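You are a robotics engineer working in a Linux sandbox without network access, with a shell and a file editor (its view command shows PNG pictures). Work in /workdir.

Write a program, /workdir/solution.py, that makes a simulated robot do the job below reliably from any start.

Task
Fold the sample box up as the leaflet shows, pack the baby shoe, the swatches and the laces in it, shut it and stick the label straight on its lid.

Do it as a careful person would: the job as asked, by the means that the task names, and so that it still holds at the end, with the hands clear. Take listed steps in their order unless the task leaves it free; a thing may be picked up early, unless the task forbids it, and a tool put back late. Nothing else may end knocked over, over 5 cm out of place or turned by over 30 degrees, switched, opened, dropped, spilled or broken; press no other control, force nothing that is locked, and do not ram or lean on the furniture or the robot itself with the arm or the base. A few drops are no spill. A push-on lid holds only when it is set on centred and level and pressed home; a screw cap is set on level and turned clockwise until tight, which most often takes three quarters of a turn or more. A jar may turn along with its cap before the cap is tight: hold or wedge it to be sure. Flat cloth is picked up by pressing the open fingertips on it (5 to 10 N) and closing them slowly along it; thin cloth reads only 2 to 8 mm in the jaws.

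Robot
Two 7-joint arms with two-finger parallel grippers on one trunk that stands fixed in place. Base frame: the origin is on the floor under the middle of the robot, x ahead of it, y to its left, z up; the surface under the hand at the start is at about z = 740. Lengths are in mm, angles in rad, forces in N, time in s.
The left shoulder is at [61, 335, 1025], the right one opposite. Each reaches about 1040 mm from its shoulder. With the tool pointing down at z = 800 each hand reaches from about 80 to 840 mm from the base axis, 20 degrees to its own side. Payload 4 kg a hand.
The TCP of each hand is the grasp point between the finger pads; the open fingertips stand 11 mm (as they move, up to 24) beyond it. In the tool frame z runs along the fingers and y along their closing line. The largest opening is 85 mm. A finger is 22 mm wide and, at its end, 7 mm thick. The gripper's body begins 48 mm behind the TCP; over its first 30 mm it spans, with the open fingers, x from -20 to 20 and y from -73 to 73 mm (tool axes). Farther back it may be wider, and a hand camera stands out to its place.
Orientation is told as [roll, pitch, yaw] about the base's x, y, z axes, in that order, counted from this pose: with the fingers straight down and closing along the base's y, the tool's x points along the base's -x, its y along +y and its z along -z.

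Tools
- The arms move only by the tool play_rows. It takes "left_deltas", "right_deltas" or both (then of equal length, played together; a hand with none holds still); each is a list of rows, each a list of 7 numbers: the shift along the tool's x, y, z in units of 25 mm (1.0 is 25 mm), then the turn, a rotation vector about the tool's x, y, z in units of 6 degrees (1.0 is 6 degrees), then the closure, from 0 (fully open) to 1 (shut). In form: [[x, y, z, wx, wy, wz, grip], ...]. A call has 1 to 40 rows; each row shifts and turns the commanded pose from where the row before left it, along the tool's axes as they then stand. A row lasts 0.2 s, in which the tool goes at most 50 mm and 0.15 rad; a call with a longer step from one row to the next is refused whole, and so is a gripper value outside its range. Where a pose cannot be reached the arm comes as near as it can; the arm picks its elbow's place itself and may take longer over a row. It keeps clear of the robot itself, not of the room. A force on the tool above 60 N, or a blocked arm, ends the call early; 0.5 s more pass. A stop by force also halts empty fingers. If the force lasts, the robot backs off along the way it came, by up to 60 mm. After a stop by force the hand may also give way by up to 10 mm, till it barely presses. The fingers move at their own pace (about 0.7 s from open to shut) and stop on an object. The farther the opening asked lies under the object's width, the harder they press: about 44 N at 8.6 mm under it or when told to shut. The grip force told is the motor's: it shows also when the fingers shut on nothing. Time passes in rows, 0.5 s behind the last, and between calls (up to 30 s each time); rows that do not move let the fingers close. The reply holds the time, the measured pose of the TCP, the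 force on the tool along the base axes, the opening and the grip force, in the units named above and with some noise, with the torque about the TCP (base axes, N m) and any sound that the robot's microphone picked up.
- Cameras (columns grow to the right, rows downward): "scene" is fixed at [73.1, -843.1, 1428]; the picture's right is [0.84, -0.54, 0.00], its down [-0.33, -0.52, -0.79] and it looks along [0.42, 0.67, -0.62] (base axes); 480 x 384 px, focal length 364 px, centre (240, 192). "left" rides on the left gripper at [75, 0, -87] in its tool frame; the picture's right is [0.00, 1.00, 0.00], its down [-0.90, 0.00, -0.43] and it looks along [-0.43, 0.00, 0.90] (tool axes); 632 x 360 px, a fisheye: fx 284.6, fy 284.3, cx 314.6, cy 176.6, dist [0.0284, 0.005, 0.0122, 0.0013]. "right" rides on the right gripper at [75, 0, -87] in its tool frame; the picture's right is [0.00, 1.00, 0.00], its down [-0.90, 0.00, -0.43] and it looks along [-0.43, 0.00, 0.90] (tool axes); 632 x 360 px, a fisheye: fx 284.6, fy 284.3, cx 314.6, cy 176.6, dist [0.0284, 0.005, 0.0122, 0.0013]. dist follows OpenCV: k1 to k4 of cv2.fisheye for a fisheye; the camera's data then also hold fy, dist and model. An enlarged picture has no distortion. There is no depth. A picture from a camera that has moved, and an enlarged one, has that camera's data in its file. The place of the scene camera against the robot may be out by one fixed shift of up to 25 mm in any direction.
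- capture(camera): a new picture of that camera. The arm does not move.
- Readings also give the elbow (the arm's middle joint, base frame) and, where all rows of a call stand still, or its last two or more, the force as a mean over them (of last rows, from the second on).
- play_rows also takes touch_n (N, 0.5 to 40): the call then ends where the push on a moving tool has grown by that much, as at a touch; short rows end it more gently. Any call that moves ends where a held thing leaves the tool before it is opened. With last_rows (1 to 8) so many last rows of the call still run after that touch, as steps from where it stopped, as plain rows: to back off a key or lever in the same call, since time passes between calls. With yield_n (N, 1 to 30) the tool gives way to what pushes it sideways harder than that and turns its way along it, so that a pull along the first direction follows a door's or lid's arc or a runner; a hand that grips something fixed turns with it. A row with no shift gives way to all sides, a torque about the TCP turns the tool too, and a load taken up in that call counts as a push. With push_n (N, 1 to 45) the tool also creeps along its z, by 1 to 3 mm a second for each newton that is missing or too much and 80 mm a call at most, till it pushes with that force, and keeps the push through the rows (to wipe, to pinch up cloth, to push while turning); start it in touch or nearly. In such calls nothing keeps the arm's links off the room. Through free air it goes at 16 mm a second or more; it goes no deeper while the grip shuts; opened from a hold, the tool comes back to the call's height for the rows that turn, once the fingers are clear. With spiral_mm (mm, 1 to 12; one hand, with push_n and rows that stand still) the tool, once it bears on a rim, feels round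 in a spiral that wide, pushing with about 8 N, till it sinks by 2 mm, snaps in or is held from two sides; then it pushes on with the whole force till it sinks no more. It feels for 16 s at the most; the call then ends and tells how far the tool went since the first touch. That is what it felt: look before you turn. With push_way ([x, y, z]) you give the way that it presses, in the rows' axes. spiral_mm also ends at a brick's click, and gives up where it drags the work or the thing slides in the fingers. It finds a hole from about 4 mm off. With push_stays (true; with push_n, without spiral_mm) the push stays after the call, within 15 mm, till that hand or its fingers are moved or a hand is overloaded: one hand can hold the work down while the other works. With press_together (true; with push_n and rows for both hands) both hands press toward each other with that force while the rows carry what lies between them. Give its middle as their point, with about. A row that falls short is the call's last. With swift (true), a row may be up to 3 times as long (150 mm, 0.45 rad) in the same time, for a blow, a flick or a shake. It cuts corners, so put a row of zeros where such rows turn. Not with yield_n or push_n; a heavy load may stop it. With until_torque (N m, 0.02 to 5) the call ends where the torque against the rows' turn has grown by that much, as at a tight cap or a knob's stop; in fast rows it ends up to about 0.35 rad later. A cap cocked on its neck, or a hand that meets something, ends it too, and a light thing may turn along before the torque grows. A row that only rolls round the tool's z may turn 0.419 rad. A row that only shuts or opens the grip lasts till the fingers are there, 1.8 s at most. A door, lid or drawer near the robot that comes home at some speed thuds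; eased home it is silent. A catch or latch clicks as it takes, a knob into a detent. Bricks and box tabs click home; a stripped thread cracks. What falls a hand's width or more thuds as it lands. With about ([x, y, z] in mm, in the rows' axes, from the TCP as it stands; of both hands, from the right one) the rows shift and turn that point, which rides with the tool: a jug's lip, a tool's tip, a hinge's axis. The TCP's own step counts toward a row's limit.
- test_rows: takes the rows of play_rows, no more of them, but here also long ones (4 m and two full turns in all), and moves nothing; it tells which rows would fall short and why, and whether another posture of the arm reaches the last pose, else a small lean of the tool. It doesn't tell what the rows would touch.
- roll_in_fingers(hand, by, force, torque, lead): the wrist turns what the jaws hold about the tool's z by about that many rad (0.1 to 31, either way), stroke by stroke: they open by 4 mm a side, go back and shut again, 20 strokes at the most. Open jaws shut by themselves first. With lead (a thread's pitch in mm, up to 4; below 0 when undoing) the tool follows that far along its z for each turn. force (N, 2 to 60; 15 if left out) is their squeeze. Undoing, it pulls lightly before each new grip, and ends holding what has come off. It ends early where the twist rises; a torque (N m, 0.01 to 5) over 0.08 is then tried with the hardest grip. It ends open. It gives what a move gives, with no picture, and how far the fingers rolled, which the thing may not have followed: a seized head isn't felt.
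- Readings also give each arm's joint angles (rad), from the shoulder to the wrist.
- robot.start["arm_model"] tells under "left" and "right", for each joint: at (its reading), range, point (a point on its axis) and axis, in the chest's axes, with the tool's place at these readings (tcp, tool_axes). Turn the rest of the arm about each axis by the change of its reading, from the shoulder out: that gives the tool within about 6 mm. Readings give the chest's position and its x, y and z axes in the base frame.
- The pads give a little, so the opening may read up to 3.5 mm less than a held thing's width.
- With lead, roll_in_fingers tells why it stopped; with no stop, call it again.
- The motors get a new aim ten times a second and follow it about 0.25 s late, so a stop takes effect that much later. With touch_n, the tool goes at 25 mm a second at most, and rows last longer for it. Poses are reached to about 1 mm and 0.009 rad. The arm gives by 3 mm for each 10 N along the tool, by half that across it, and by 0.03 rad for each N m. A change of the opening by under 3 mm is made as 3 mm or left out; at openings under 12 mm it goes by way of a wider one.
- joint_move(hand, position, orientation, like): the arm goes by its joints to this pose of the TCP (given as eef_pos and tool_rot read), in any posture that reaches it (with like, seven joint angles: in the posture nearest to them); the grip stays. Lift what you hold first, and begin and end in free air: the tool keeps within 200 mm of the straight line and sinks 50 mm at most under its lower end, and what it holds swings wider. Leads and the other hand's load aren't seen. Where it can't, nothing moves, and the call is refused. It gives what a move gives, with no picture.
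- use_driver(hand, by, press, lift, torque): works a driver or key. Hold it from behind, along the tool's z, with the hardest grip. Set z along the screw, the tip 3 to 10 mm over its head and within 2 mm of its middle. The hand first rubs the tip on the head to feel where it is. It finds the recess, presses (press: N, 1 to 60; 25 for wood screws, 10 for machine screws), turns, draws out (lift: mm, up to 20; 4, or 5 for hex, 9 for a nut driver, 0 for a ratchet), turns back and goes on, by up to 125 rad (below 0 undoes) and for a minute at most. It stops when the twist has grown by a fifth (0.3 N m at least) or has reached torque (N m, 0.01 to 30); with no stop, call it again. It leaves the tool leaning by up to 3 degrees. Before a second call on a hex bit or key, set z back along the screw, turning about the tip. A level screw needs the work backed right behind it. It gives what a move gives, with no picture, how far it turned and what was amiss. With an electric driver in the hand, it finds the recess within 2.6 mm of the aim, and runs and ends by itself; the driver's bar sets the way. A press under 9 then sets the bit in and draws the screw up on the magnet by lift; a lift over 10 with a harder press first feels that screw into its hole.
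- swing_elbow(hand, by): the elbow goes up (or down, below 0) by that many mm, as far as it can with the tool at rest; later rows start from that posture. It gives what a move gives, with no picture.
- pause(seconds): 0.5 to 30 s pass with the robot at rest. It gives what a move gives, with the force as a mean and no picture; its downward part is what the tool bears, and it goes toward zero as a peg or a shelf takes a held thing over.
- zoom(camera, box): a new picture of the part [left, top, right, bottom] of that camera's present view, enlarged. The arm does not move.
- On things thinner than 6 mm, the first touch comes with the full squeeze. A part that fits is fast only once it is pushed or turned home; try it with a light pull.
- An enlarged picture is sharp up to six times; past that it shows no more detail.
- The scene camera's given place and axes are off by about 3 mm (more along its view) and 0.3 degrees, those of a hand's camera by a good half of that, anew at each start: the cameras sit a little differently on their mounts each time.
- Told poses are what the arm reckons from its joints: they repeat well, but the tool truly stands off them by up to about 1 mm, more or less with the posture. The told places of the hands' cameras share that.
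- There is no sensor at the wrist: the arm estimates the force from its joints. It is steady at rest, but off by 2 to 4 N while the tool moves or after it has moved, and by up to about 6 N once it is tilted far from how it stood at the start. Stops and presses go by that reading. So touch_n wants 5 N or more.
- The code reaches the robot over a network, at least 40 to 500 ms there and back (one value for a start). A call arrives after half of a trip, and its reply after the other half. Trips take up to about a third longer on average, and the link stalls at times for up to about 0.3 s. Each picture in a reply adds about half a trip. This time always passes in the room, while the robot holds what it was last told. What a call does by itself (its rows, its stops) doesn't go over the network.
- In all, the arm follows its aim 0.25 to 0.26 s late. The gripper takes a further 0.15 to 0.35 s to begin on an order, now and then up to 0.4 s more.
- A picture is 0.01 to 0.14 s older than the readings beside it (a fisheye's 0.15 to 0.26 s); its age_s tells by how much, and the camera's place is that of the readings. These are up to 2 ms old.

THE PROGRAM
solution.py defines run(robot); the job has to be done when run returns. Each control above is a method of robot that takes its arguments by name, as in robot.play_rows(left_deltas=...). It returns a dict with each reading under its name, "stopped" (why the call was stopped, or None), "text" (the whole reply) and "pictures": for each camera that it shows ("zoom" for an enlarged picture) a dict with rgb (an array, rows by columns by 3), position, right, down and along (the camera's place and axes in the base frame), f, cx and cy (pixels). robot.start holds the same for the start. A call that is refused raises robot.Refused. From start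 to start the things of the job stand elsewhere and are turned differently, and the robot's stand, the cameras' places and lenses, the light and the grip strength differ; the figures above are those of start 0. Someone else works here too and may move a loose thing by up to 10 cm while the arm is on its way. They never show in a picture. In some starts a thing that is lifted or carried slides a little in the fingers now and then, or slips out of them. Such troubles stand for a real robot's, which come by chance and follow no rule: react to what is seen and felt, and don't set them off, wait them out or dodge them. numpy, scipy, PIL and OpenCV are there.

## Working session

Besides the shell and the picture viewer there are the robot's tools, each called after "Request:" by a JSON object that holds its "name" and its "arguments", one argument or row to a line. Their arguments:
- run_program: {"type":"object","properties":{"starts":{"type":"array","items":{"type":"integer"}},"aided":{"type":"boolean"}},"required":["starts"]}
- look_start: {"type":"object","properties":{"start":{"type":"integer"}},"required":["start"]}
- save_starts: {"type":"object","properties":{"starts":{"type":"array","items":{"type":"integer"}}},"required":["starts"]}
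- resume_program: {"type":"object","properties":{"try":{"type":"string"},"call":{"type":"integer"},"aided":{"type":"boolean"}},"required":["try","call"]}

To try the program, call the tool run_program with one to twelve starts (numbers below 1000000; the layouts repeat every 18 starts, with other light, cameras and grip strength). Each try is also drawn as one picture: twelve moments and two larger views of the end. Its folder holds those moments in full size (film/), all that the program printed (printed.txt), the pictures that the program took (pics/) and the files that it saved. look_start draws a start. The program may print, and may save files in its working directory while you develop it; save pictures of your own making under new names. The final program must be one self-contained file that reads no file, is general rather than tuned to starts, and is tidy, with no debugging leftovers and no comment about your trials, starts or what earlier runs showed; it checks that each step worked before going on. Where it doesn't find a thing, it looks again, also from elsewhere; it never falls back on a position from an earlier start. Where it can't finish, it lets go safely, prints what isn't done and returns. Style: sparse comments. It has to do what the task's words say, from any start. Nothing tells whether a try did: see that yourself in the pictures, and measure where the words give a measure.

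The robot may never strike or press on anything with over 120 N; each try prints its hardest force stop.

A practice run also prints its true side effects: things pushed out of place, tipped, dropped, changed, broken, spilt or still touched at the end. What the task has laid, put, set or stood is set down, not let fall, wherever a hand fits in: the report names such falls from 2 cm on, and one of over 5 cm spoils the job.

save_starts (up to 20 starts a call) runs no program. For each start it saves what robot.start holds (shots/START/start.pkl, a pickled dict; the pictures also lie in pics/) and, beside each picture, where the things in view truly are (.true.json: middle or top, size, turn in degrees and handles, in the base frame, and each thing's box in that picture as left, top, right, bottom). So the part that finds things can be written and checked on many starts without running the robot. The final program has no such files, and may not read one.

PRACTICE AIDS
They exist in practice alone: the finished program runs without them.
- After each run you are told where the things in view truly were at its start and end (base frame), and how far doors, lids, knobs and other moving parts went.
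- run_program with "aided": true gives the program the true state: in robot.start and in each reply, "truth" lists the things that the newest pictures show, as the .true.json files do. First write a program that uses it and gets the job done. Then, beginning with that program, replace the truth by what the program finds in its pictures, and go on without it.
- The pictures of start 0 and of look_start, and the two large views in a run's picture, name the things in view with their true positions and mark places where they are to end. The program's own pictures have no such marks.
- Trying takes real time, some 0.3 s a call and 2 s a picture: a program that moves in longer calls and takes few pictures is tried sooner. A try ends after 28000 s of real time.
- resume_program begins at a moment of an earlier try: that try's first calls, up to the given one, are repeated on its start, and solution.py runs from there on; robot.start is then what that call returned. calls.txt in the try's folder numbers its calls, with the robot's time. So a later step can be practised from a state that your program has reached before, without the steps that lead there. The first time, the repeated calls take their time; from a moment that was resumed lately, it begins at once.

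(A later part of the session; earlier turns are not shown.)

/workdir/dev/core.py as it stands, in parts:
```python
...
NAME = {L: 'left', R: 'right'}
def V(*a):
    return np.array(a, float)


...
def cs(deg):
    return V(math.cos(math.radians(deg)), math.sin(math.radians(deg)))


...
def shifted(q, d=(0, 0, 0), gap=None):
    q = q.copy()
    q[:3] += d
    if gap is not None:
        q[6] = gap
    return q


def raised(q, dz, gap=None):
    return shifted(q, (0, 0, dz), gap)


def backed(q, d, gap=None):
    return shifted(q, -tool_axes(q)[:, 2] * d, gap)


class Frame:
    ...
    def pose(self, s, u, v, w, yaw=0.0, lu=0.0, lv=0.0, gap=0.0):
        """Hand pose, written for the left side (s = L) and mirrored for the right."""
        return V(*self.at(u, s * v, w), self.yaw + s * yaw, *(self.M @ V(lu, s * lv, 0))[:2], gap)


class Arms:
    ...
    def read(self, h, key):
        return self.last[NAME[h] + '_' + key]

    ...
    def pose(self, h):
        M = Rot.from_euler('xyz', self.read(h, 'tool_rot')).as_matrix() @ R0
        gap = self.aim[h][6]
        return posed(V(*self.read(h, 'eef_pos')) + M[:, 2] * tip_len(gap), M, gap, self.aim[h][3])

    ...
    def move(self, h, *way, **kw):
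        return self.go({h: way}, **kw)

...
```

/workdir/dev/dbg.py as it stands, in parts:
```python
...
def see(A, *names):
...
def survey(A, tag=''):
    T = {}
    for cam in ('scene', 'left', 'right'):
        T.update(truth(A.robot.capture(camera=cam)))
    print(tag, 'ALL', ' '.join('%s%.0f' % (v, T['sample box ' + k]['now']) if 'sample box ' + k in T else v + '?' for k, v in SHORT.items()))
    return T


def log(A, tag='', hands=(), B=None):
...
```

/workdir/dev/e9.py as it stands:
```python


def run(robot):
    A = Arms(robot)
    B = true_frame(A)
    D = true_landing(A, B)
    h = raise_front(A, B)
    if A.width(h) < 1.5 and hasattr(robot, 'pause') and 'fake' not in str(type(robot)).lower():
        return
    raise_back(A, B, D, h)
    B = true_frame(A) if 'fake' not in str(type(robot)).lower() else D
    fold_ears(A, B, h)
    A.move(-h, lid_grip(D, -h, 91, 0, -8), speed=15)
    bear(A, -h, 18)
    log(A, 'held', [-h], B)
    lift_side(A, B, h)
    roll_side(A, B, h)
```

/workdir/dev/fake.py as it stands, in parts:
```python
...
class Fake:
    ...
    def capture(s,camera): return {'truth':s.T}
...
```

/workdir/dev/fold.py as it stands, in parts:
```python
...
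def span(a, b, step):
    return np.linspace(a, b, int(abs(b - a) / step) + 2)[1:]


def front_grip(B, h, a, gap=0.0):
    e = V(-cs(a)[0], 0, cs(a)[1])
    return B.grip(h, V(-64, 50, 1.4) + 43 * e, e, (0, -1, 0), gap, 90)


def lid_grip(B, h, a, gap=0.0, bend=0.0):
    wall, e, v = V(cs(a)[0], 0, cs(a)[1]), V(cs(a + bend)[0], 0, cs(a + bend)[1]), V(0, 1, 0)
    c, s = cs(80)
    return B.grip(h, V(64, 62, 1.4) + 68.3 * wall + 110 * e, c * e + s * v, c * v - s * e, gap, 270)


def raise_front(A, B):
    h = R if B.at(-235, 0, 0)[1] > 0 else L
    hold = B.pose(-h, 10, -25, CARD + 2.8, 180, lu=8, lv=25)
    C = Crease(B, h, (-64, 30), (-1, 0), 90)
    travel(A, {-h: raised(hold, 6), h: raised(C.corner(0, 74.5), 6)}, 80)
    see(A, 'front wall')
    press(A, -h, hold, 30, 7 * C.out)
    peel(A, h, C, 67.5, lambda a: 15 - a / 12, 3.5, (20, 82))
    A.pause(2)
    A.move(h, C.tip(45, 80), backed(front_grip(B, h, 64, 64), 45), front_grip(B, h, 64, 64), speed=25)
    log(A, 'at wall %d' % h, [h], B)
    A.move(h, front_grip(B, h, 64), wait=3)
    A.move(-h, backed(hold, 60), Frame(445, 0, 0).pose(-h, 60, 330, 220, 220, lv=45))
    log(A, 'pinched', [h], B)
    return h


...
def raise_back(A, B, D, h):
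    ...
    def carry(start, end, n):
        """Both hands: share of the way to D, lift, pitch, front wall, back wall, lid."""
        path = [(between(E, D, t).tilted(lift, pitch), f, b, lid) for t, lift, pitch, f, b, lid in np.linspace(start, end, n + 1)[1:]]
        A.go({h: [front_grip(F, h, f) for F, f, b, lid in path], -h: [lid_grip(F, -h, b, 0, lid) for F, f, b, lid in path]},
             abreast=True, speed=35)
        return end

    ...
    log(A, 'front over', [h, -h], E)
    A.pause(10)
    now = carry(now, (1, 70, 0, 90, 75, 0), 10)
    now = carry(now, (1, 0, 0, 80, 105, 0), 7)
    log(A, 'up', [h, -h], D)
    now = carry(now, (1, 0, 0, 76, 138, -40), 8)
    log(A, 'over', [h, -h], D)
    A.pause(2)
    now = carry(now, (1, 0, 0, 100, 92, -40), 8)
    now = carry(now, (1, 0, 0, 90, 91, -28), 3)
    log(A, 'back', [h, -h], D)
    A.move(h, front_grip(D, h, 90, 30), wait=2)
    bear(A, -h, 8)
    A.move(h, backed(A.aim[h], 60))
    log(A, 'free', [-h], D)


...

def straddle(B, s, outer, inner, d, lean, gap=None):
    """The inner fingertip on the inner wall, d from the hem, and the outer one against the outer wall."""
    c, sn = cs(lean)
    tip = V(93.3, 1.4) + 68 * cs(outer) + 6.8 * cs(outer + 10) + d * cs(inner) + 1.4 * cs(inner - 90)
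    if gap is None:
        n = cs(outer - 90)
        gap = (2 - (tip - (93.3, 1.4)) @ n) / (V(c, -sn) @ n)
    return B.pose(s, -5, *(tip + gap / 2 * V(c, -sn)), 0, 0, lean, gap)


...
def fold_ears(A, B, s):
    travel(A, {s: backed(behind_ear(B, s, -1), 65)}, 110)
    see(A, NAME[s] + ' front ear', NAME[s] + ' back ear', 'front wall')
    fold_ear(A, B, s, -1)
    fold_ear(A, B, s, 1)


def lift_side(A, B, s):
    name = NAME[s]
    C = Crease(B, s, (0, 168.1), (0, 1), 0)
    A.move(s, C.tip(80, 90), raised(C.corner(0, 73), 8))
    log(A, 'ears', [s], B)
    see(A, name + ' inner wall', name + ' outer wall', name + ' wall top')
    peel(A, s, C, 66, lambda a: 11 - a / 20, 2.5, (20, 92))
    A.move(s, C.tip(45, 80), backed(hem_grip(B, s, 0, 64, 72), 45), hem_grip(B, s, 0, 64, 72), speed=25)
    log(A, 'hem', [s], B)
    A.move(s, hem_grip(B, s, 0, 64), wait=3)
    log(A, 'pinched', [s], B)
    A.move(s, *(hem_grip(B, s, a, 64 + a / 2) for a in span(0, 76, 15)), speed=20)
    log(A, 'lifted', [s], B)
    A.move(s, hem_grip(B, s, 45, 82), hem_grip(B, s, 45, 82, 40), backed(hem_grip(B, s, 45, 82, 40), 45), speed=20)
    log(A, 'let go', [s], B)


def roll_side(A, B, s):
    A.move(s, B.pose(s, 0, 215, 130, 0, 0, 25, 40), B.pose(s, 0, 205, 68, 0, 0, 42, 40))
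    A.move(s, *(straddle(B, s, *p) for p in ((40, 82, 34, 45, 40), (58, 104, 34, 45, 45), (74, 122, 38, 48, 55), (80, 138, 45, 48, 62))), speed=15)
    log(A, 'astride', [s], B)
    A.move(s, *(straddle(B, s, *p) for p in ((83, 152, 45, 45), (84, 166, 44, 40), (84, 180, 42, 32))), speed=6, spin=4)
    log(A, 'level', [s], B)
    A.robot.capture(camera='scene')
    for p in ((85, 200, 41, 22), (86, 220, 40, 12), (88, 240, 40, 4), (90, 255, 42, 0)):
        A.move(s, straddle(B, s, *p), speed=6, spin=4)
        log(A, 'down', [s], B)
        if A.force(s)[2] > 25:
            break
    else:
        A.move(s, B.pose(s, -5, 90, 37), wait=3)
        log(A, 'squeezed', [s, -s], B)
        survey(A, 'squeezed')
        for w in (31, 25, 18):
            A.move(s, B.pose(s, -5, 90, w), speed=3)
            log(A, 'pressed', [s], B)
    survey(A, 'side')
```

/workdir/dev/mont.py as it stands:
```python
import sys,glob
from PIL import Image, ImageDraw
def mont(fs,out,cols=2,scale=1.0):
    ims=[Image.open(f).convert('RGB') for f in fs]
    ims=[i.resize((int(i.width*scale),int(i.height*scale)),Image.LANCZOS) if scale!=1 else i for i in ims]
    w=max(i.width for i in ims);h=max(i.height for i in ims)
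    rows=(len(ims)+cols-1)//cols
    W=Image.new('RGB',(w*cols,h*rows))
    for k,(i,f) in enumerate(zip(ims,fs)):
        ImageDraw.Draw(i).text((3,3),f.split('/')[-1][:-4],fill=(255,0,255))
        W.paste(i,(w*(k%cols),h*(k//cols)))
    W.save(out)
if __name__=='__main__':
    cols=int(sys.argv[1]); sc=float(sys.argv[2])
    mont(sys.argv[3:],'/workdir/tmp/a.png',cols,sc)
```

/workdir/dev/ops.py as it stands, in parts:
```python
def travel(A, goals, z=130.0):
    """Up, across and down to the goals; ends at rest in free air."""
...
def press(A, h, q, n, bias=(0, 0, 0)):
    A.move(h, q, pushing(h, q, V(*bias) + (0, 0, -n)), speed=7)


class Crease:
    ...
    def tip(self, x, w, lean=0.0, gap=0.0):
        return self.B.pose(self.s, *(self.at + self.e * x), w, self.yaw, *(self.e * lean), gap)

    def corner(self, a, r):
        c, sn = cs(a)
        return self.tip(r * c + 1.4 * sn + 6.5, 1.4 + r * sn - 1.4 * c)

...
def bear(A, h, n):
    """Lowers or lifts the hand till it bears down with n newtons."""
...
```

Request:
{"name": "run_program", "arguments": {
  "starts": [12,3],
  "aided": true
}}

```text
start 12: the program ran to its end; ended at 110 s after 62 calls; force stops 0; side effects: sample box lid is still touched; sample box left dust is still touched; sample box right side is still touched; sample box right inner is still touched; picture: runs/024_start12/film.png
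truly, at the start (base frame, mm): sample box middle [532.0, 60.0, 741.0], turned -81.0 degrees; baby shoe middle [625.0, -255.0, 762.0], turned -11.0 degrees; sample box inside top [536.0, 60.0, 743.0], turned -81.0 degrees; swatches middle [333.0, -173.0, 748.0], turned 163.0 degrees; laces middle [340.0, 398.0, 749.0], turned -23.0 degrees; label middle [623.0, 323.0, 815.0], turned -94.0 degrees; label feeder middle [660.0, 321.0, 777.0], turned -94.0 degrees; sample box left inner wall middle [500.0, 259.0, 741.0], turned to 0.0 degrees (shut 90.0, open 0.0); sample box left wall top middle [506.0, 222.0, 741.0], turned to 0.0 degrees (shut 90.0, open 0.0); sample box left outer wall middle [512.0, 186.0, 741.0], turned to 0.0 degrees (shut 90.0, open 0.0); sample box right wall top middle [559.0, -103.0, 741.0], turned to 0.0 degrees (shut 90.0, open 0.0); sample box left back ear middle [609.0, 192.0, 741.0], turned to 0.0 degrees (shut 90.0, open 0.0); sample box right inner wall middle [565.0, -139.0, 741.0], turned to 0.0 degrees (shut 90.0, open 0.0); sample box right outer wall middle [553.0, -66.0, 741.0], turned to 0.0 degrees (shut 90.0, open 0.0); sample box right front ear middle [456.0, -73.0, 741.0], turned to -0.0 degrees (shut 90.0, open 0.0); sample box right back ear middle [647.0, -42.0, 741.0], turned to 0.0 degrees (shut 90.0, open 0.0)
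truly, at the end (base frame, mm): sample box middle [451.0, 0.0, 741.0], turned -90.0 degrees; baby shoe middle [625.0, -255.0, 762.0], turned -11.0 degrees; sample box inside top [455.0, 0.0, 743.0], turned -90.0 degrees; swatches middle [333.0, -173.0, 748.0], turned 163.0 degrees; laces middle [340.0, 398.0, 749.0], turned -23.0 degrees; label middle [623.0, 323.0, 815.0], turned -94.0 degrees; sample box right wall top middle [451.0, -93.0, 813.0], turned to 17.5 degrees (shut 90.0, open 0.0); sample box right inner wall middle [451.0, -67.0, 793.0], turned to 116.0 degrees (shut 90.0, open 0.0); sample box right outer wall middle [451.0, -94.0, 776.0], turned to 89.8 degrees (shut 90.0, open 0.0); sample box right front ear middle [407.0, -90.0, 780.0], turned to 89.5 degrees (shut 90.0, open 0.0); sample box left lid wing middle [529.0, 107.0, 872.0], turned to 0.0 degrees (shut 90.0, open 0.0); sample box right back ear middle [489.0, -90.0, 777.0], turned to 89.6 degrees (shut 90.0, open 0.0); sample box tuck flap middle [540.0, 0.0, 963.0], turned to 0.2 degrees (shut 90.0, open 0.0); sample box lid middle [529.0, 0.0, 871.0], turned to -2.0 degrees (shut 90.0, open 0.0); sample box right lid wing middle [529.0, -108.0, 872.0], turned to -1.2 degrees (shut 90.0, open 0.0); sample box front wall middle [379.0, 0.0, 774.0], turned to 75.8 degrees (shut 90.0, open 0.0)
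truly, parts that move: sample box left inner wall turns from 90 (shut) to 0 (open) degrees: 0 at the start, 0 to 0 on the way, 0 at the end; sample box left wall top turns from 90 (shut) to 0 (open) degrees: 0 at the start, 0 to 0 on the way, -0 at the end; sample box left outer wall turns from 90 (shut) to 0 (open) degrees: 0 at the start, 0 to 0 on the way, 0 at the end; sample box right wall top turns from 90 (shut) to 0 (open) degrees: 0 at the start, 0 to 17.5 on the way, 17.5 at the end; sample box left back ear turns from 90 (shut) to 0 (open) degrees: 0 at the start, -0.1 to 0.1 on the way, -0.1 at the end; sample box right inner wall turns from 90 (shut) to 0 (open) degrees: 0 at the start, 0 to 121.4 on the way, 116 at the end; sample box right outer wall turns from 90 (shut) to 0 (open) degrees: 0 at the start, -1.9 to 90.3 on the way, 89.8 at the end; sample box right front ear turns from 90 (shut) to 0 (open) degrees: -0 at the start, -10.5 to 145.8 on the way, 89.5 at the end
1 -0] f[1 0 2] w3 box533,60,742,9/0 F63
not listed ('back wall', 'lid')
air t28 r[-96.1 -49.1 334.0] d[0 -1 1] f[1 0 1] w3 l[246.1 160.9 217.9] d[1 -0 -1] f[-3 -5 0] w85 box441,0,1022,0/22 F19
air t30 box441,0,1021,0/22
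lid t32 r[-96.2 -49.1 334.1] d[0 -1 0] f[0 0 1] w3 l[219.7 62.4 191.1] d[0 -0 -0] f[-1 -5 0] w3 box441,0,1022,0/21
front over t36 r[-43.1 -48.1 169.7] d[-1 -2 -0] f[-3 1 4] w3 l[165.4 62.8 321.2] d[1 -1 1] f[0 -4 -4] w3 box441,1,896,1/23 F139 B28 RFe-4 RO-2
up t51 r[-71.4 -49.1 45.1] d[-0 -1 -1] f[-0 1 3] w3 l[17.8 61.9 174.8] d[0 0 -1] f[-0 -5 1] w3 box459,0,742,1/0 F81 B103 Lid2 RFe-1 RO-0
over t53 r[-74.8 -49.0 43.9] d[0 -1 -1] f[-2 1 3] w3 l[-2.9 60.9 160.0] d[1 1 -4] f[-2 -4 8] w3 F76 B133 Lid-33
back t59 r[-64.9 -49.6 45.3] d[1 -0 -1] f[-2 2 4] w3 l[111.6 61.7 168.8] d[1 0 -1] f[-0 -5 1] w3 box458,0,741,1/0 F90 B89 Lid-25
free t63 l[112.7 62.0 167.3] d[0 0 -5] f[-0 -4 8] w3 box448,1,742,0/0 F84 B81 Lid-18
not listed ('right front ear', 'right back ear', 'front wall')
ear t70 r[-30.8 -57.5 22.0] d[-0 0 0] f[2 -1 0] box447,1,742,0/0 F83 RFe146
off t72 RFe73
ear t76 r[31.0 -56.7 21.2] d[-0 -0 1] f[1 -2 0] box446,1,742,0/0 F81 B80 Lid-17 RBe149 RW-1
off t78 RBe74
held t81 l[87.7 60.8 178.8] d[1 0 -10] f[-1 -4 16] w3 box453,1,742,0/0 Lid-4
ears t83 r[-0.4 -248.3 7.1] d[0 1 1] f[-0 1 2]
push -1.3 t85 r[-0.9 -239.3 0.0] d[-0 8 -1] f[0 -11 6] l[87.8 60.8 178.8] d[0 0 -10] f[-2 -3 16] w3 B86
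a20 t86 r[-2.9 -233.6 20.5] d[2 6 1] f[-2 -10 0] box452,3,742,0/0 RT8 RI9
a92 t89 r[-1.7 -173.1 63.0] d[0 0 0] f[-1 -3 2] box452,3,741,0/0 RT11 RI79
hem t91 r[0.2 -187.1 40.2] d[-0 0 1] f[1 -1 0] w72 box452,3,742,0/0 RT1 RI37
pinched t93 r[0.3 -185.2 41.0] d[-0 -2 0] f[2 2 1] w3 box452,2,741,0/0 RO2 RT5 RI56
lifted t96 r[0.6 -103.0 115.4] d[-1 1 1] f[-1 -2 -2] w3 box452,0,742,0/0 Lid-2 RFe85 RBe88 RO77 RT0 RI25
let go t98 r[0.9 -158.2 142.0] d[-1 0 -0] f[0 0 -0] w40 RFe73 RBe78 RO34 RI34
astride t102 r[-5.0 -93.5 83.7] d[-0 0 -0] f[2 -2 0] w62 box451,0,742,0/0 F74 RFe86 RBe88 RO81 RT6 RI52
level t104 r[-4.7 -79.3 64.1] d[-0 0 -0] f[1 0 2] w50 RFe88 RO85 RT12 RI82
down t106 r[-4.6 -79.2 57.0] d[-0 -0 -2] f[1 -0 4] w41 box451,0,741,0/0 RFe91 RBe89 RO88 RT10 RI101
down t107 r[-4.5 -78.1 55.9] d[-0 -4 -8] f[-2 1 16] w37 RO89 RT1 RI115
down t108 r[-4.5 -79.3 52.7] d[-0 -6 -11] f[-4 3 24] w32 F75 RT6 RI121
down t109 r[-4.6 -80.9 51.3] d[-0 -7 -15] f[-6 4 29] w30 RFe90 RT17 RI116
side ALL F76 B? Lid-2 T0 LFe? LBe? RFe90 RBe90 LO? LT? LI? RO90 RT17 RI116 LW0 RW-1

start 3: the program ran to its end; ended at 23 s after 13 calls; force stops 1, the hardest at 60 N; side effects: none; picture: runs/024_start3/film.png
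truly, at the start (base frame, mm): sample box middle [384.0, -5.0, 741.0], turned -86.0 degrees; baby shoe middle [252.0, -309.0, 762.0], turned 159.0 degrees; sample box inside top [388.0, -5.0, 743.0], turned -86.0 degrees; swatches middle [540.0, -271.0, 748.0], turned 115.0 degrees; laces middle [423.0, 364.0, 749.0], turned 156.0 degrees; label middle [555.0, 222.0, 815.0], turned -67.0 degrees; sample box left back ear middle [474.0, 120.0, 741.0], turned to 0.0 degrees (shut 90.0, open 0.0); sample box left wall top middle [374.0, 160.0, 741.0], turned to 0.0 degrees (shut 90.0, open 0.0); sample box left outer wall middle [377.0, 122.0, 741.0], turned to 0.0 degrees (shut 90.0, open 0.0); sample box right inner wall middle [397.0, -206.0, 741.0], turned to 0.0 degrees (shut 90.0, open 0.0); sample box left inner wall middle [372.0, 196.0, 741.0], turned to 0.0 degrees (shut 90.0, open 0.0); sample box right wall top middle [395.0, -169.0, 741.0], turned to 0.0 degrees (shut 90.0, open 0.0); label feeder middle [589.0, 236.0, 777.0], turned -67.0 degrees; sample box right back ear middle [488.0, -117.0, 741.0], turned to 0.0 degrees (shut 90.0, open 0.0); sample box right outer wall middle [392.0, -132.0, 741.0], turned to 0.0 degrees (shut 90.0, open 0.0); sample box left lid wing middle [573.0, 114.0, 741.0], turned to 0.0 degrees (shut 90.0, open 0.0)
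truly, at the end (base frame, mm): sample box middle [389.0, -4.0, 742.0], turned -87.0 degrees; baby shoe middle [252.0, -309.0, 762.0], turned 159.0 degrees; sample box inside top [393.0, -4.0, 743.0], turned -87.0 degrees; swatches middle [540.0, -271.0, 748.0], turned 115.0 degrees; laces middle [423.0, 364.0, 749.0], turned 156.0 degrees; label middle [555.0, 222.0, 815.0], turned -67.0 degrees; sample box front wall middle [291.0, -9.0, 742.0], turned to 0.8 degrees (shut 90.0, open 0.0); sample box left front ear middle [287.0, 110.0, 742.0], turned to 0.2 degrees (shut 90.0, open 0.0); sample box left outer wall middle [383.0, 123.0, 742.0], turned to 0.1 degrees (shut 90.0, open 0.0); sample box left wall top middle [381.0, 160.0, 742.0], turned to -0.0 degrees (shut 90.0, open 0.0); sample box right front ear middle [298.0, -127.0, 742.0], turned to 0.0 degrees (shut 90.0, open 0.0); sample box left inner wall middle [380.0, 197.0, 742.0], turned to -0.0 degrees (shut 90.0, open 0.0); sample box right outer wall middle [395.0, -132.0, 742.0], turned to 0.2 degrees (shut 90.0, open 0.0); sample box back wall middle [487.0, 0.0, 742.0], turned to -0.0 degrees (shut 90.0, open 0.0); sample box left back ear middle [480.0, 119.0, 742.0], turned to 0.2 degrees (shut 90.0, open 0.0); sample box right wall top middle [396.0, -169.0, 742.0], turned to -0.0 degrees (shut 90.0, open 0.0)
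truly, parts that move: sample box left back ear turns from 90 (shut) to 0 (open) degrees: 0 at the start, 0 to 0.2 on the way, 0.2 at the end; sample box left wall top turns from 90 (shut) to 0 (open) degrees: 0 at the start, 0 to 0 on the way, -0 at the end; sample box left outer wall turns from 90 (shut) to 0 (open) degrees: 0 at the start, 0 to 0.2 on the way, 0.1 at the end; sample box right inner wall turns from 90 (shut) to 0 (open) degrees: 0 at the start, 0 to 0 on the way, 0 at the end; sample box left inner wall turns from 90 (shut) to 0 (open) degrees: 0 at the start, 0 to 0 on the way, -0 at the end; sample box right wall top turns from 90 (shut) to 0 (open) degrees: 0 at the start, 0 to 0 on the way, -0 at the end; sample box right back ear turns from 90 (shut) to 0 (open) degrees: 0 at the start, 0 to 0 on the way, 0 at the end; sample box right outer wall turns from 90 (shut) to 0 (open) degrees: 0 at the start, 0 to 0.2 on the way, 0.2 at the end
landing [29.0, 400.0, 0.0, 0.0, 30.0]
push -2.6 t10 l[-135.4 30.6 0.2] d[9 1 -0] f[-16 -3 2] r[9.4 24.9 4.3] d[-10 -4 -16] f[5 2 29] box384,-5,741,4/0
a20 t11 l[-133.5 31.2 0.2] d[0 0 0] f[2 -0 2] box389,-4,741,3/0 STOP: |stops so far: 1, the hardest at 60 N |stopped in row 3 (right hand): the force on the tool passed its limit at 60 N (the readings are from after the stop); the commanded pose is now the measured one
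a82 t13 l[-78.3 31.3 62.5] d[-0 0 -0] f[1 -1 1]
at wall 1 t18 l[-83.0 50.2 39.6] d[0 -0 0] f[1 -1 3] w64
pinched t23 l[-82.6 50.2 40.1] d[-0 -0 -0] f[2 0 1] box389,-4,742,3/0
```

```bash
cd /workdir/dev; python3 - <<'EOF'
s=open('fold.py').read()
s=s.replace("press(A, -h, hold, 30, 7 * C.out)","press(A, -h, hold, 26, 6 * C.out)").replace("lambda a: 15 - a / 12, 3.5","lambda a: 13 - a / 14, 3.5")
i=s.index("    now = carry(now, (1, 0, 0, 100, 92, -40), 8)"); j=s.index('def straddle')
s=s[:i]+'''    now = carry(now, (1, 0, 0, 100, 90, -42), 8)
    now = carry(now, (1, 0, 0, 90, 88, -20), 3)
    bear(A, -h, 15)
    log(A, 'back', [h, -h], D)
    A.move(h, front_grip(D, h, 90, 30), wait=2)
    A.move(h, backed(A.aim[h], 60))
    log(A, 'free', [-h], D)


def ear_pose(B, s, end, a):
    c, sn = cs(a)
    off = 1.4 + 11 * abs(c) + 6 * max(sn, 0)
    return B.pose(s, end * (66 - 46 * sn + off * c), 90 + 46 * c + off * sn, np.interp(a, (0, 150), (24, 14)), 0, -2 - 12 * end * min(a / 90, 1), 25)


def behind_ear(B, s, end):
    return B.pose(s, 90 * end - 3, 139, 26, 8, -8 * end, 25)


def fold_ear(A, B, s, end):
    first = behind_ear(B, s, end)
    A.move(s, backed(first, 65), first, *(ear_pose(B, s, end, a) for a in span(-10, 172, 20)), speed=30, wait=10)
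    log(A, 'ear', [s], B)
    A.move(s, ear_pose(B, s, end, 130), ear_pose(B, s, end, 90), B.pose(s, end * 5, 120, 30, 0, -4 * end, 25), B.pose(s, 0, 160, 90, 0, 0, 25))
    log(A, 'off', [], B)


def erect_front(A, B, s):
    way = [B.pose(s, u, 55, w, 0, 0, 10) for u, w in ((-60, 110), (-110, 95), (-105, 45), (-74, 45))]
    A.move(s, *way, speed=30, wait=3)
    log(A, 'erect', [s], B)
    A.move(s, shifted(way[-1], B.M @ V(-12, 0, 0)), speed=5)
    A.move(s, way[1])
    log(A, 'erected', [], B)


'''+s[j:]
s=s.replace("""    travel(A, {s: backed(behind_ear(B, s, -1), 65)}, 110)
    see(A, NAME[s] + ' front ear', NAME[s] + ' back ear', 'front wall')
    fold_ear(A, B, s, -1)
    fold_ear(A, B, s, 1)
""","""    travel(A, {s: backed(behind_ear(B, s, -1), 65)}, 110)
    see(A, NAME[s] + ' front ear', NAME[s] + ' back ear', 'front wall')
    fold_ear(A, B, s, -1)
    fold_ear(A, B, s, 1)
    erect_front(A, B, s)
""")
s=s.replace("A.move(s, C.tip(80, 90), raised(C.corner(0, 73), 8))","A.move(s, C.tip(60, 100), raised(C.corner(0, 73), 8))")
s=s.replace("see(A, name + ' inner wall', name + ' outer wall', name + ' wall top')","see(A, name + ' inner wall', name + ' outer wall', name + ' wall top', 'front wall')")
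s=s.replace("    A.robot.capture(camera='scene')\n    for p","    survey(A, 'level')\n    see(A, NAME[s] + ' inner wall', NAME[s] + ' wall top', 'front wall')\n    for p")
open('fold.py','w').write(s)
s=open('e9.py').read()
s=s.replace("A.move(-h, lid_grip(D, -h, 91, 0, -8), speed=15)","A.move(-h, raised(lid_grip(D, -h, 93, 0, -10), -8), speed=15)")
open('e9.py','w').write(s)
EOF
./mk.sh dev/core.py dev/dbg.py dev/aid.py dev/ops.py dev/fold.py dev/e9.py; NEAR=20 python3 fake.py 8 12 3 5
```

```text
=== start 8
landing [19.0, 400.0, 20.0, -5.0, 24.0]
push -10.0;a20;a82;at wall -1;pinched;air;air;lid;front over;up;over;back;free;ear;off;ear;off;erect;erected;held;ears;push -8.4;a20;a92;hem;pinched;lifted;let go;astride;level;down;down;down;down;squeezed;pressed;pressed;pressed;t 126.09999999999995
=== start 12
landing [29.0, 460.0, 0.0, 0.0, 31.0]
push -9.5;a20;a82;at wall -1;pinched;air;air;lid;front over;up;over;back;free;ear;off;ear;off;erect;erected;held;ears;push -9.2;a20;a92;hem;pinched;lifted;let go;astride;level;down;down;down;down;squeezed;pressed;pressed;pressed;t 125.89999999999995
=== start 3
landing [29.0, 400.0, 0.0, 0.0, 30.0]
push -10.1;a20;a82;at wall 1;pinched;air;air;lid;front over;up;over;back;free;ear;off;ear;off;erect;erected;held;ears;push -8.7;a20;a92;hem;pinched;lifted;let go;astride;level;down;down;down;down;squeezed;pressed;pressed;pressed;t 126.09999999999995
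=== start 5
landing [17.0, 465.0, -10.0, -20.0, 30.0]
push -11.1;a20;a82;at wall -1;pinched;air;air;lid;front over;up;over;back;free;ear;off;ear;off;erect;erected;held;ears;push -8.1;a20;a92;hem;pinched;lifted;let go;astride;level;down;down;down;down;squeezed;pressed;pressed;pressed;t 126.09999999999995
```

Request:
{"name": "run_program", "arguments": {
  "starts": [12,3],
  "aided": true
}}

```text
start 12: the program ran to its end; ended at 126 s after 77 calls; force stops 0; side effects: sample box lid is still touched; sample box left dust is still touched; sample box right side is still touched; sample box right inner is still touched; picture: runs/025_start12/film.png
truly, at the start (base frame, mm): sample box middle [532.0, 60.0, 741.0], turned -81.0 degrees; baby shoe middle [625.0, -255.0, 762.0], turned -11.0 degrees; sample box inside top [536.0, 60.0, 743.0], turned -81.0 degrees; swatches middle [333.0, -173.0, 748.0], turned 163.0 degrees; laces middle [340.0, 398.0, 749.0], turned -23.0 degrees; label middle [623.0, 323.0, 815.0], turned -94.0 degrees; label feeder middle [660.0, 321.0, 777.0], turned -94.0 degrees; sample box left inner wall middle [500.0, 259.0, 741.0], turned to 0.0 degrees (shut 90.0, open 0.0); sample box left wall top middle [506.0, 222.0, 741.0], turned to 0.0 degrees (shut 90.0, open 0.0); sample box left outer wall middle [512.0, 186.0, 741.0], turned to 0.0 degrees (shut 90.0, open 0.0); sample box right wall top middle [559.0, -103.0, 741.0], turned to 0.0 degrees (shut 90.0, open 0.0); sample box left back ear middle [609.0, 192.0, 741.0], turned to 0.0 degrees (shut 90.0, open 0.0); sample box right inner wall middle [565.0, -139.0, 741.0], turned to 0.0 degrees (shut 90.0, open 0.0); sample box right outer wall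 middle [553.0, -66.0, 741.0], turned to 0.0 degrees (shut 90.0, open 0.0); sample box right front ear middle [456.0, -73.0, 741.0], turned to -0.0 degrees (shut 90.0, open 0.0); sample box right back ear middle [647.0, -42.0, 741.0], turned to 0.0 degrees (shut 90.0, open 0.0)
truly, at the end (base frame, mm): sample box middle [455.0, 1.0, 741.0], turned -90.0 degrees; baby shoe middle [625.0, -255.0, 762.0], turned -11.0 degrees; sample box inside top [459.0, 1.0, 743.0], turned -90.0 degrees; swatches middle [333.0, -173.0, 748.0], turned 163.0 degrees; laces middle [340.0, 398.0, 749.0], turned -23.0 degrees; label middle [623.0, 323.0, 815.0], turned -94.0 degrees; sample box right wall top middle [455.0, -89.0, 811.0], turned to 59.5 degrees (shut 90.0, open 0.0); sample box right inner wall middle [455.0, -86.0, 779.0], turned to 120.1 degrees (shut 90.0, open 0.0); sample box right outer wall middle [455.0, -92.0, 776.0], turned to 90.4 degrees (shut 90.0, open 0.0); sample box right front ear middle [417.0, -89.0, 776.0], turned to 90.0 degrees (shut 90.0, open 0.0); sample box right back ear middle [489.0, -89.0, 774.0], turned to 90.0 degrees (shut 90.0, open 0.0); sample box left lid wing middle [527.0, 108.0, 872.0], turned to -0.3 degrees (shut 90.0, open 0.0); sample box tuck flap middle [538.0, 0.0, 963.0], turned to 0.1 degrees (shut 90.0, open 0.0); sample box lid middle [526.0, 0.0, 871.0], turned to -8.7 degrees (shut 90.0, open 0.0); sample box right lid wing middle [526.0, -107.0, 872.0], turned to -1.2 degrees (shut 90.0, open 0.0); sample box front wall middle [389.0, 1.0, 775.0], turned to 85.7 degrees (shut 90.0, open 0.0)
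truly, parts that move: sample box left inner wall turns from 90 (shut) to 0 (open) degrees: 0 at the start, 0 to 0 on the way, 0 at the end; sample box left wall top turns from 90 (shut) to 0 (open) degrees: 0 at the start, 0 to 0 on the way, -0 at the end; sample box left outer wall turns from 90 (shut) to 0 (open) degrees: 0 at the start, 0 to 0 on the way, 0 at the end; sample box right wall top turns from 90 (shut) to 0 (open) degrees: 0 at the start, -0.3 to 59.5 on the way, 59.5 at the end; sample box left back ear turns from 90 (shut) to 0 (open) degrees: 0 at the start, -0.4 to 0 on the way, -0.3 at the end; sample box right inner wall turns from 90 (shut) to 0 (open) degrees: 0 at the start, 0 to 139 on the way, 120.1 at the end; sample box right outer wall turns from 90 (shut) to 0 (open) degrees: 0 at the start, -1.9 to 90.5 on the way, 90.4 at the end; sample box right front ear turns from 90 (shut) to 0 (open) degrees: -0 at the start, -11.2 to 167.8 on the way, 90 at the end
[-3.1 61.1 159.9] d[1 1 -4] f[-2 -5 8] w3 box460,1,742,0/0 F76 B134 Lid-34
back t60 r[-64.5 -49.5 45.9] d[1 -1 -2] f[-2 1 4] w3 l[108.4 61.5 171.5] d[-1 1 -7] f[-0 -4 12] w3 box458,0,741,1/0 F91 B86 Lid-19 LW-1
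free t62 l[107.8 61.3 171.6] d[-0 1 -7] f[-0 -4 12] w3 box457,1,742,0/0 F84
not listed ('right front ear', 'right back ear', 'front wall')
ear t71 r[-45.8 -45.7 14.6] d[-1 -1 -1] f[3 -1 -0] box456,1,742,0/0 F79 B87 Lid-20 RFe168
off t73 box457,1,742,0/0 RFe93
ear t79 r[46.4 -45.6 14.2] d[0 -1 -0] f[-1 -0 1] box456,2,742,0/0 B86 Lid-18 RBe172 RW-1
off t82 RBe95
erect t85 r[-75.3 -53.8 45.0] d[1 -1 0] f[-3 -2 1] F92
erected t87 F84
held t89 l[76.0 61.1 179.1] d[1 -0 -10] f[-1 -3 19] w3 B92 Lid-10
ears t92 r[0.2 -246.3 7.9] d[-0 -1 0] f[0 1 1]
not listed ('right inner wall', 'right outer wall', 'right wall top', 'front wall')
push -2.6 t94 r[-1.1 -238.0 0.0] d[0 7 -1] f[1 -12 4] l[76.0 61.0 179.1] d[1 -0 -10] f[-1 -2 18] w3
a20 t96 r[-2.6 -232.4 21.3] d[2 6 0] f[-4 -11 1] box456,4,741,-1/0 RT9 RI9 LW0
a92 t98 r[-1.6 -172.3 63.0] d[0 -0 -1] f[-1 -2 5] RI80
hem t100 r[0.4 -185.8 41.2] d[-0 -1 -0] f[2 -0 1] w72 box456,4,742,-1/0 RT0 RI38
pinched t102 r[-0.0 -183.8 41.2] d[0 -3 0] f[2 2 0] w3 box456,4,741,-1/0 RO2 RT5 RI56
lifted t105 r[0.4 -102.5 115.9] d[-0 0 0] f[0 -2 -2] w3 box455,1,742,0/0 RO76 RT-0 RI25
let go t107 r[-0.4 -156.6 142.4] d[0 -1 -1] f[0 0 -0] w40 RO35 RI35
astride t112 r[-5.2 -93.6 84.2] d[0 0 -1] f[1 -2 1] w62 RO80 RT5 RI53
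level t114 r[-4.6 -79.3 64.7] d[-0 0 -1] f[-0 -0 3] w50 RO85 RT11 RI83
level ALL F? B92 Lid-10 T0 LFe? LBe? RFe93 RBe95 LO? LT? LI? RO85 RT11 RI82 LW-0 RW-1
not listed ('right inner wall', 'right wall top', 'front wall')
down t116 r[-4.9 -80.0 56.1] d[-0 0 -1] f[1 -0 3] w43 RI102
down t117 r[-4.8 -81.5 49.3] d[-0 -1 -1] f[2 0 4] w33 box455,1,741,0/0 Lid-9 RFe89 RO86 RT10 RI121
down t118 r[-4.0 -83.7 43.6] d[-1 -1 -2] f[1 2 4] w24 RBe92 RO90 RI139
down t120 r[-4.0 -85.2 39.3] d[-1 -2 -3] f[1 4 5] w19 RFe90 RBe90 RT25 RI135
squeezed t122 r[-3.7 -88.8 39.0] d[-1 -1 -2] f[1 3 4] w12 l[75.9 59.4 179.2] d[1 2 -10] f[-1 -5 18] w3 RT45 RI128
squeezed ALL F86 B91 Lid-9 T0 LFe? LBe? RFe90 RBe90 LO? LT? LI? RO90 RT48 RI126 LW-0 RW-1
pressed t123 r[-3.8 -90.3 38.0] d[-1 0 -7] f[-0 -1 15] w9 F86 RT56 RI123
pressed t124 r[-3.8 -90.2 37.7] d[-1 0 -13] f[-3 -3 26] w9 RT58 RI121
pressed t125 r[-3.8 -90.2 37.6] d[-1 0 -20] f[-6 -6 40] w9 RT59 RI120
side ALL F86 B91 Lid-9 T0 LFe? LBe? RFe90 RBe90 LO? LT? LI? RO90 RT59 RI120 LW-0 RW-1

start 3: the program ran to its end; ended at 133 s after 77 calls; force stops 0; side effects: none; picture: runs/025_start3/film.png
truly, at the start (base frame, mm): sample box middle [384.0, -5.0, 741.0], turned -86.0 degrees; baby shoe middle [252.0, -309.0, 762.0], turned 159.0 degrees; sample box inside top [388.0, -5.0, 743.0], turned -86.0 degrees; swatches middle [540.0, -271.0, 748.0], turned 115.0 degrees; laces middle [423.0, 364.0, 749.0], turned 156.0 degrees; label middle [555.0, 222.0, 815.0], turned -67.0 degrees; sample box left back ear middle [474.0, 120.0, 741.0], turned to 0.0 degrees (shut 90.0, open 0.0); sample box left wall top middle [374.0, 160.0, 741.0], turned to 0.0 degrees (shut 90.0, open 0.0); sample box left outer wall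 middle [377.0, 122.0, 741.0], turned to 0.0 degrees (shut 90.0, open 0.0); sample box right inner wall middle [397.0, -206.0, 741.0], turned to 0.0 degrees (shut 90.0, open 0.0); sample box left inner wall middle [372.0, 196.0, 741.0], turned to 0.0 degrees (shut 90.0, open 0.0); sample box right wall top middle [395.0, -169.0, 741.0], turned to 0.0 degrees (shut 90.0, open 0.0); label feeder middle [589.0, 236.0, 777.0], turned -67.0 degrees; sample box right back ear middle [488.0, -117.0, 741.0], turned to 0.0 degrees (shut 90.0, open 0.0); sample box right outer wall middle [392.0, -132.0, 741.0], turned to 0.0 degrees (shut 90.0, open 0.0); sample box left lid wing middle [573.0, 114.0, 741.0], turned to 0.0 degrees (shut 90.0, open 0.0)
truly, at the end (base frame, mm): sample box middle [433.0, -16.0, 741.0], turned -93.0 degrees; baby shoe middle [252.0, -309.0, 762.0], turned 159.0 degrees; sample box inside top [437.0, -16.0, 743.0], turned -93.0 degrees; swatches middle [540.0, -271.0, 748.0], turned 115.0 degrees; laces middle [423.0, 364.0, 749.0], turned 156.0 degrees; label middle [555.0, 222.0, 815.0], turned -67.0 degrees; sample box left front ear middle [361.0, 107.0, 771.0], turned to -1.1 degrees (shut 90.0, open 0.0); sample box left outer wall middle [440.0, 111.0, 742.0], turned to 0.0 degrees (shut 90.0, open 0.0); sample box left wall top middle [442.0, 149.0, 742.0], turned to -0.0 degrees (shut 90.0, open 0.0); sample box left inner wall middle [444.0, 186.0, 742.0], turned to -0.0 degrees (shut 90.0, open 0.0); sample box front wall middle [355.0, -12.0, 772.0], turned to 65.5 degrees (shut 90.0, open 0.0); sample box left back ear middle [536.0, 98.0, 742.0], turned to 0.8 degrees (shut 90.0, open 0.0); sample box right outer wall middle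 [427.0, -143.0, 742.0], turned to 0.0 degrees (shut 90.0, open 0.0); sample box right back ear middle [524.0, -139.0, 742.0], turned to 0.0 degrees (shut 90.0, open 0.0); sample box back wall middle [531.0, -21.0, 742.0], turned to 0.0 degrees (shut 90.0, open 0.0); sample box right front ear middle [349.0, -130.0, 771.0], turned to -0.9 degrees (shut 90.0, open 0.0)
truly, parts that move: sample box left back ear turns from 90 (shut) to 0 (open) degrees: 0 at the start, 0 to 0.8 on the way, 0.8 at the end; sample box left wall top turns from 90 (shut) to 0 (open) degrees: 0 at the start, 0 to 0 on the way, -0 at the end; sample box left outer wall turns from 90 (shut) to 0 (open) degrees: 0 at the start, -0.9 to 0.1 on the way, 0 at the end; sample box right inner wall turns from 90 (shut) to 0 (open) degrees: 0 at the start, 0 to 0 on the way, -0 at the end; sample box left inner wall turns from 90 (shut) to 0 (open) degrees: 0 at the start, 0 to 0 on the way, -0 at the end; sample box right wall top turns from 90 (shut) to 0 (open) degrees: 0 at the start, 0 to 0 on the way, -0 at the end; sample box right back ear turns from 90 (shut) to 0 (open) degrees: 0 at the start, 0 to 0 on the way, 0 at the end; sample box right outer wall turns from 90 (shut) to 0 (open) degrees: 0 at the start, -0.9 to 0.3 on the way, 0 at the end
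nk or arm so far: 64 N
erect t92 l[-73.9 53.6 45.8] d[-0 1 -1] f[1 0 -2] box433,-16,742,-3/0 F69 |hardest press of base, trunk or arm so far: 64 N
erected t94 box433,-16,741,-3/0 F66 |hardest press of base, trunk or arm so far: 64 N
held t98 r[64.9 -65.0 147.3] d[1 1 -1] f[2 6 2] |hardest press of base, trunk or arm so far: 64 N
ears t100 l[-0.6 246.6 8.4] d[1 1 -0] f[0 0 1] |hardest press of base, trunk or arm so far: 64 N
push -8.4 t103 l[-0.9 232.2 0.2] d[0 -0 -1] f[-1 1 1] r[64.8 -65.0 147.4] d[1 1 -1] f[2 6 1] |hardest press of base, trunk or arm so far: 64 N
a20 t105 l[-0.4 223.4 21.4] d[-0 -0 -1] f[-1 -1 -1] |hardest press of base, trunk or arm so far: 64 N
a92 t107 l[-1.5 172.9 59.9] d[0 -0 -1] f[-0 0 -0] |hardest press of base, trunk or arm so far: 64 N
hem t109 l[0.3 186.7 42.0] d[-0 0 -1] f[-1 -2 1] w72 |hardest press of base, trunk or arm so far: 64 N
pinched t110 l[-0.7 186.5 42.1] d[1 0 -1] f[0 -3 2] |hardest press of base, trunk or arm so far: 64 N
lifted t114 l[0.2 101.5 116.8] d[-0 1 -1] f[2 -1 -1] |hardest press of base, trunk or arm so far: 64 N
let go t116 l[-0.3 158.1 143.4] d[0 -0 -2] f[1 -1 1] w40 |hardest press of base, trunk or arm so far: 64 N
astride t120 l[-5.3 92.5 84.8] d[0 1 -1] f[2 -1 2] w62 |hardest press of base, trunk or arm so far: 64 N
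level t122 l[-4.8 79.0 65.5] d[-0 0 -2] f[-1 -2 2] w50 |hardest press of base, trunk or arm so far: 64 N
level ALL F66 B0 Lid? T? LFe-1 LBe1 RFe-1 RBe0 LO0 LT-0 LI-0 RO0 RT? RI? LW? RW?
down t124 l[-5.2 79.4 56.2] d[0 0 -1] f[-1 -1 0] w43 |hardest press of base, trunk or arm so far: 64 N
down t125 l[-5.4 82.4 49.0] d[0 -0 -1] f[1 0 2] w33 |hardest press of base, trunk or arm so far: 64 N
down t126 l[-5.6 84.7 42.6] d[1 0 -1] f[-0 -1 1] w23 |hardest press of base, trunk or arm so far: 64 N
down t128 l[-5.6 87.4 37.1] d[1 0 -1] f[-1 -1 3] w15 |hardest press of base, trunk or arm so far: 64 N
squeezed t129 l[-5.2 89.5 38.0] d[0 1 -1] f[0 -2 2] r[64.9 -64.7 147.3] d[1 1 -1] f[2 5 2] |hardest press of base, trunk or arm so far: 64 N
squeezed ALL F66 B0 Lid? T? LFe-1 LBe1 RFe-1 RBe0 LO0 LT-0 LI-0 RO0 RT? RI? LW? RW?
pressed t131 l[-5.1 90.0 32.3] d[0 0 -1] f[-1 -1 2] |hardest press of base, trunk or arm so far: 64 N
pressed t132 l[-4.9 89.4 25.7] d[-0 1 -1] f[0 1 2] |hardest press of base, trunk or arm so far: 64 N
pressed t133 l[-5.5 89.6 19.2] d[0 0 -1] f[-1 -1 2] |hardest press of base, trunk or arm so far: 64 N
side ALL F66 B0 Lid? T? LFe-1 LBe1 RFe-1 RBe0 LO0 LT-0 LI-0 RO0 RT? RI? LW? RW?
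```

```bash
cd /workdir; sed 's/ |hardest.*//' runs/025_start3/printed.txt | cut -c1-330 | sed -n 1,20p; awk '{printf "%s:%s:%s ", $1,$2,substr($4,1,4)}' runs/025_start12/calls.txt | cut -d' ' -f25-; ls runs/025_start3/film | tr '\n' ' '; python3 dev/mont.py 3 0.8 runs/025_start3/film/0[2-7]*.png
```

```text
landing [29.0, 400.0, 0.0, 0.0, 30.0]
push -2.4 t10 l[-135.6 30.5 0.2] d[8 1 -1] f[-14 -3 5] r[9.5 25.1 4.3] d[-9 -4 -14] f[5 2 26] box384,-5,741,4/0
a20 t11 l[-129.9 31.6 21.9] d[7 -1 1] f[-12 -3 1] box386,-5,741,3/0 F19
a82 t14 l[-79.9 30.8 66.5] d[1 0 -4] f[-6 2 12] F79
at wall 1 t18 l[-82.1 51.1 39.4] d[-1 -1 1] f[1 -1 2] w64 F42
pinched t24 l[-82.1 49.9 40.8] d[-1 0 -1] f[0 -2 4] w3 box385,-4,742,4/0 F64
not listed ('back wall', 'lid')
air t29 l[-94.5 51.7 333.7] d[-2 -2 1] f[-1 -0 1] w3 r[250.7 -166.6 231.0] d[-3 6 -14] f[2 4 2] w85 box443,2,1021,0/22 F20 |the right forearm leant on something, up to 33 N
air t30 box443,2,1020,0/22 STOP: |the right forearm leant on something, up to 66 N
lid t34 l[-94.9 51.7 333.6] d[-1 -2 1] f[-3 2 0] w3 r[221.4 -65.6 190.7] d[-1 4 0] f[3 3 1] box441,3,1018,0/24 F17 B-1 |the right forearm leant on something, up to 22 N
front over t38 l[-43.7 51.0 168.6] d[-1 -1 1] f[1 -0 2] w3 r[166.4 -62.9 320.2] d[-0 1 2] f[3 6 2] box438,2,842,0/26 F92 B5 RFe-1 |the right wrist leant on something, up to 12 N
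up t54 l[-70.4 50.5 44.7] d[-1 -0 -1] f[0 1 7] w3 r[16.8 -63.1 173.2] d[1 1 0] f[3 4 1] box401,2,742,0/0 F80 B-0
over t57 l[-73.7 50.6 43.9] d[-1 -1 -1] f[0 -1 7] w3 r[-3.4 -64.0 156.8] d[1 2 -1] f[1 5 -0] F76
back t66 l[-63.4 50.8 45.5] d[-1 -1 -1] f[-1 2 9] w3 r[106.0 -63.5 150.2] d[2 1 1] f[2 6 2] box401,2,741,0/0 F90
free t69 r[106.1 -63.5 150.2] d[1 1 1] f[2 5 2] box409,3,742,-1/0 F66
not listed ('left front ear', 'left back ear', 'front wall')
ear t78 l[-46.6 46.4 13.8] d[0 -0 0] f[2 -1 -1] box424,-19,742,0/0 F49 LFe-1
off t80
ear t86 l[46.2 45.3 14.3] d[0 1 -0] f[0 -1 3]
off t88
25:55.5:paus 26:57.7:play 27:58.9:play 28:59.9:play 29:61.0:play 30:62.0:play 31:65.2:play 32:65.3:capt 33:65.5:capt 34:65.7:capt 35:71.3:play 36:72.9:play 37:78.9:play 38:81.5:play 39:84.8:play 40:86.2:play 41:87.2:play 42:88.4:play 43:89.2:play 44:91.8:play 45:91.9:capt 46:92.1:capt 47:92.2:capt 48:94.3:play 49:95.9:play 50:98.2:play 51:100.5:play 52:101.8:play 53:104.8:play 54:107.0:play 55:109.6:play 56:112.2:play 57:114.0:play 58:114.1:capt 59:114.3:capt 60:114.4:capt 61:114.6:capt 62:114.7:capt 63:114.9:capt 64:116.1:play 65:117.3:play 66:118.3:play 67:119.8:play 68:121.7:play 69:121.8:capt 70:122.0:capt 71:122.2:capt 72:123.2:play 73:124.2:play 74:125.4:play 75:125.5:capt 76:125.7:capt 77:125.8:capt 
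00_0s.png 01_6s.png 02_24s.png 03_29s.png 04_54s.png 05_65s.png 06_78s.png 07_91s.png 08_109s.png 09_122s.png 10_129s.png 11_133s.png 
```

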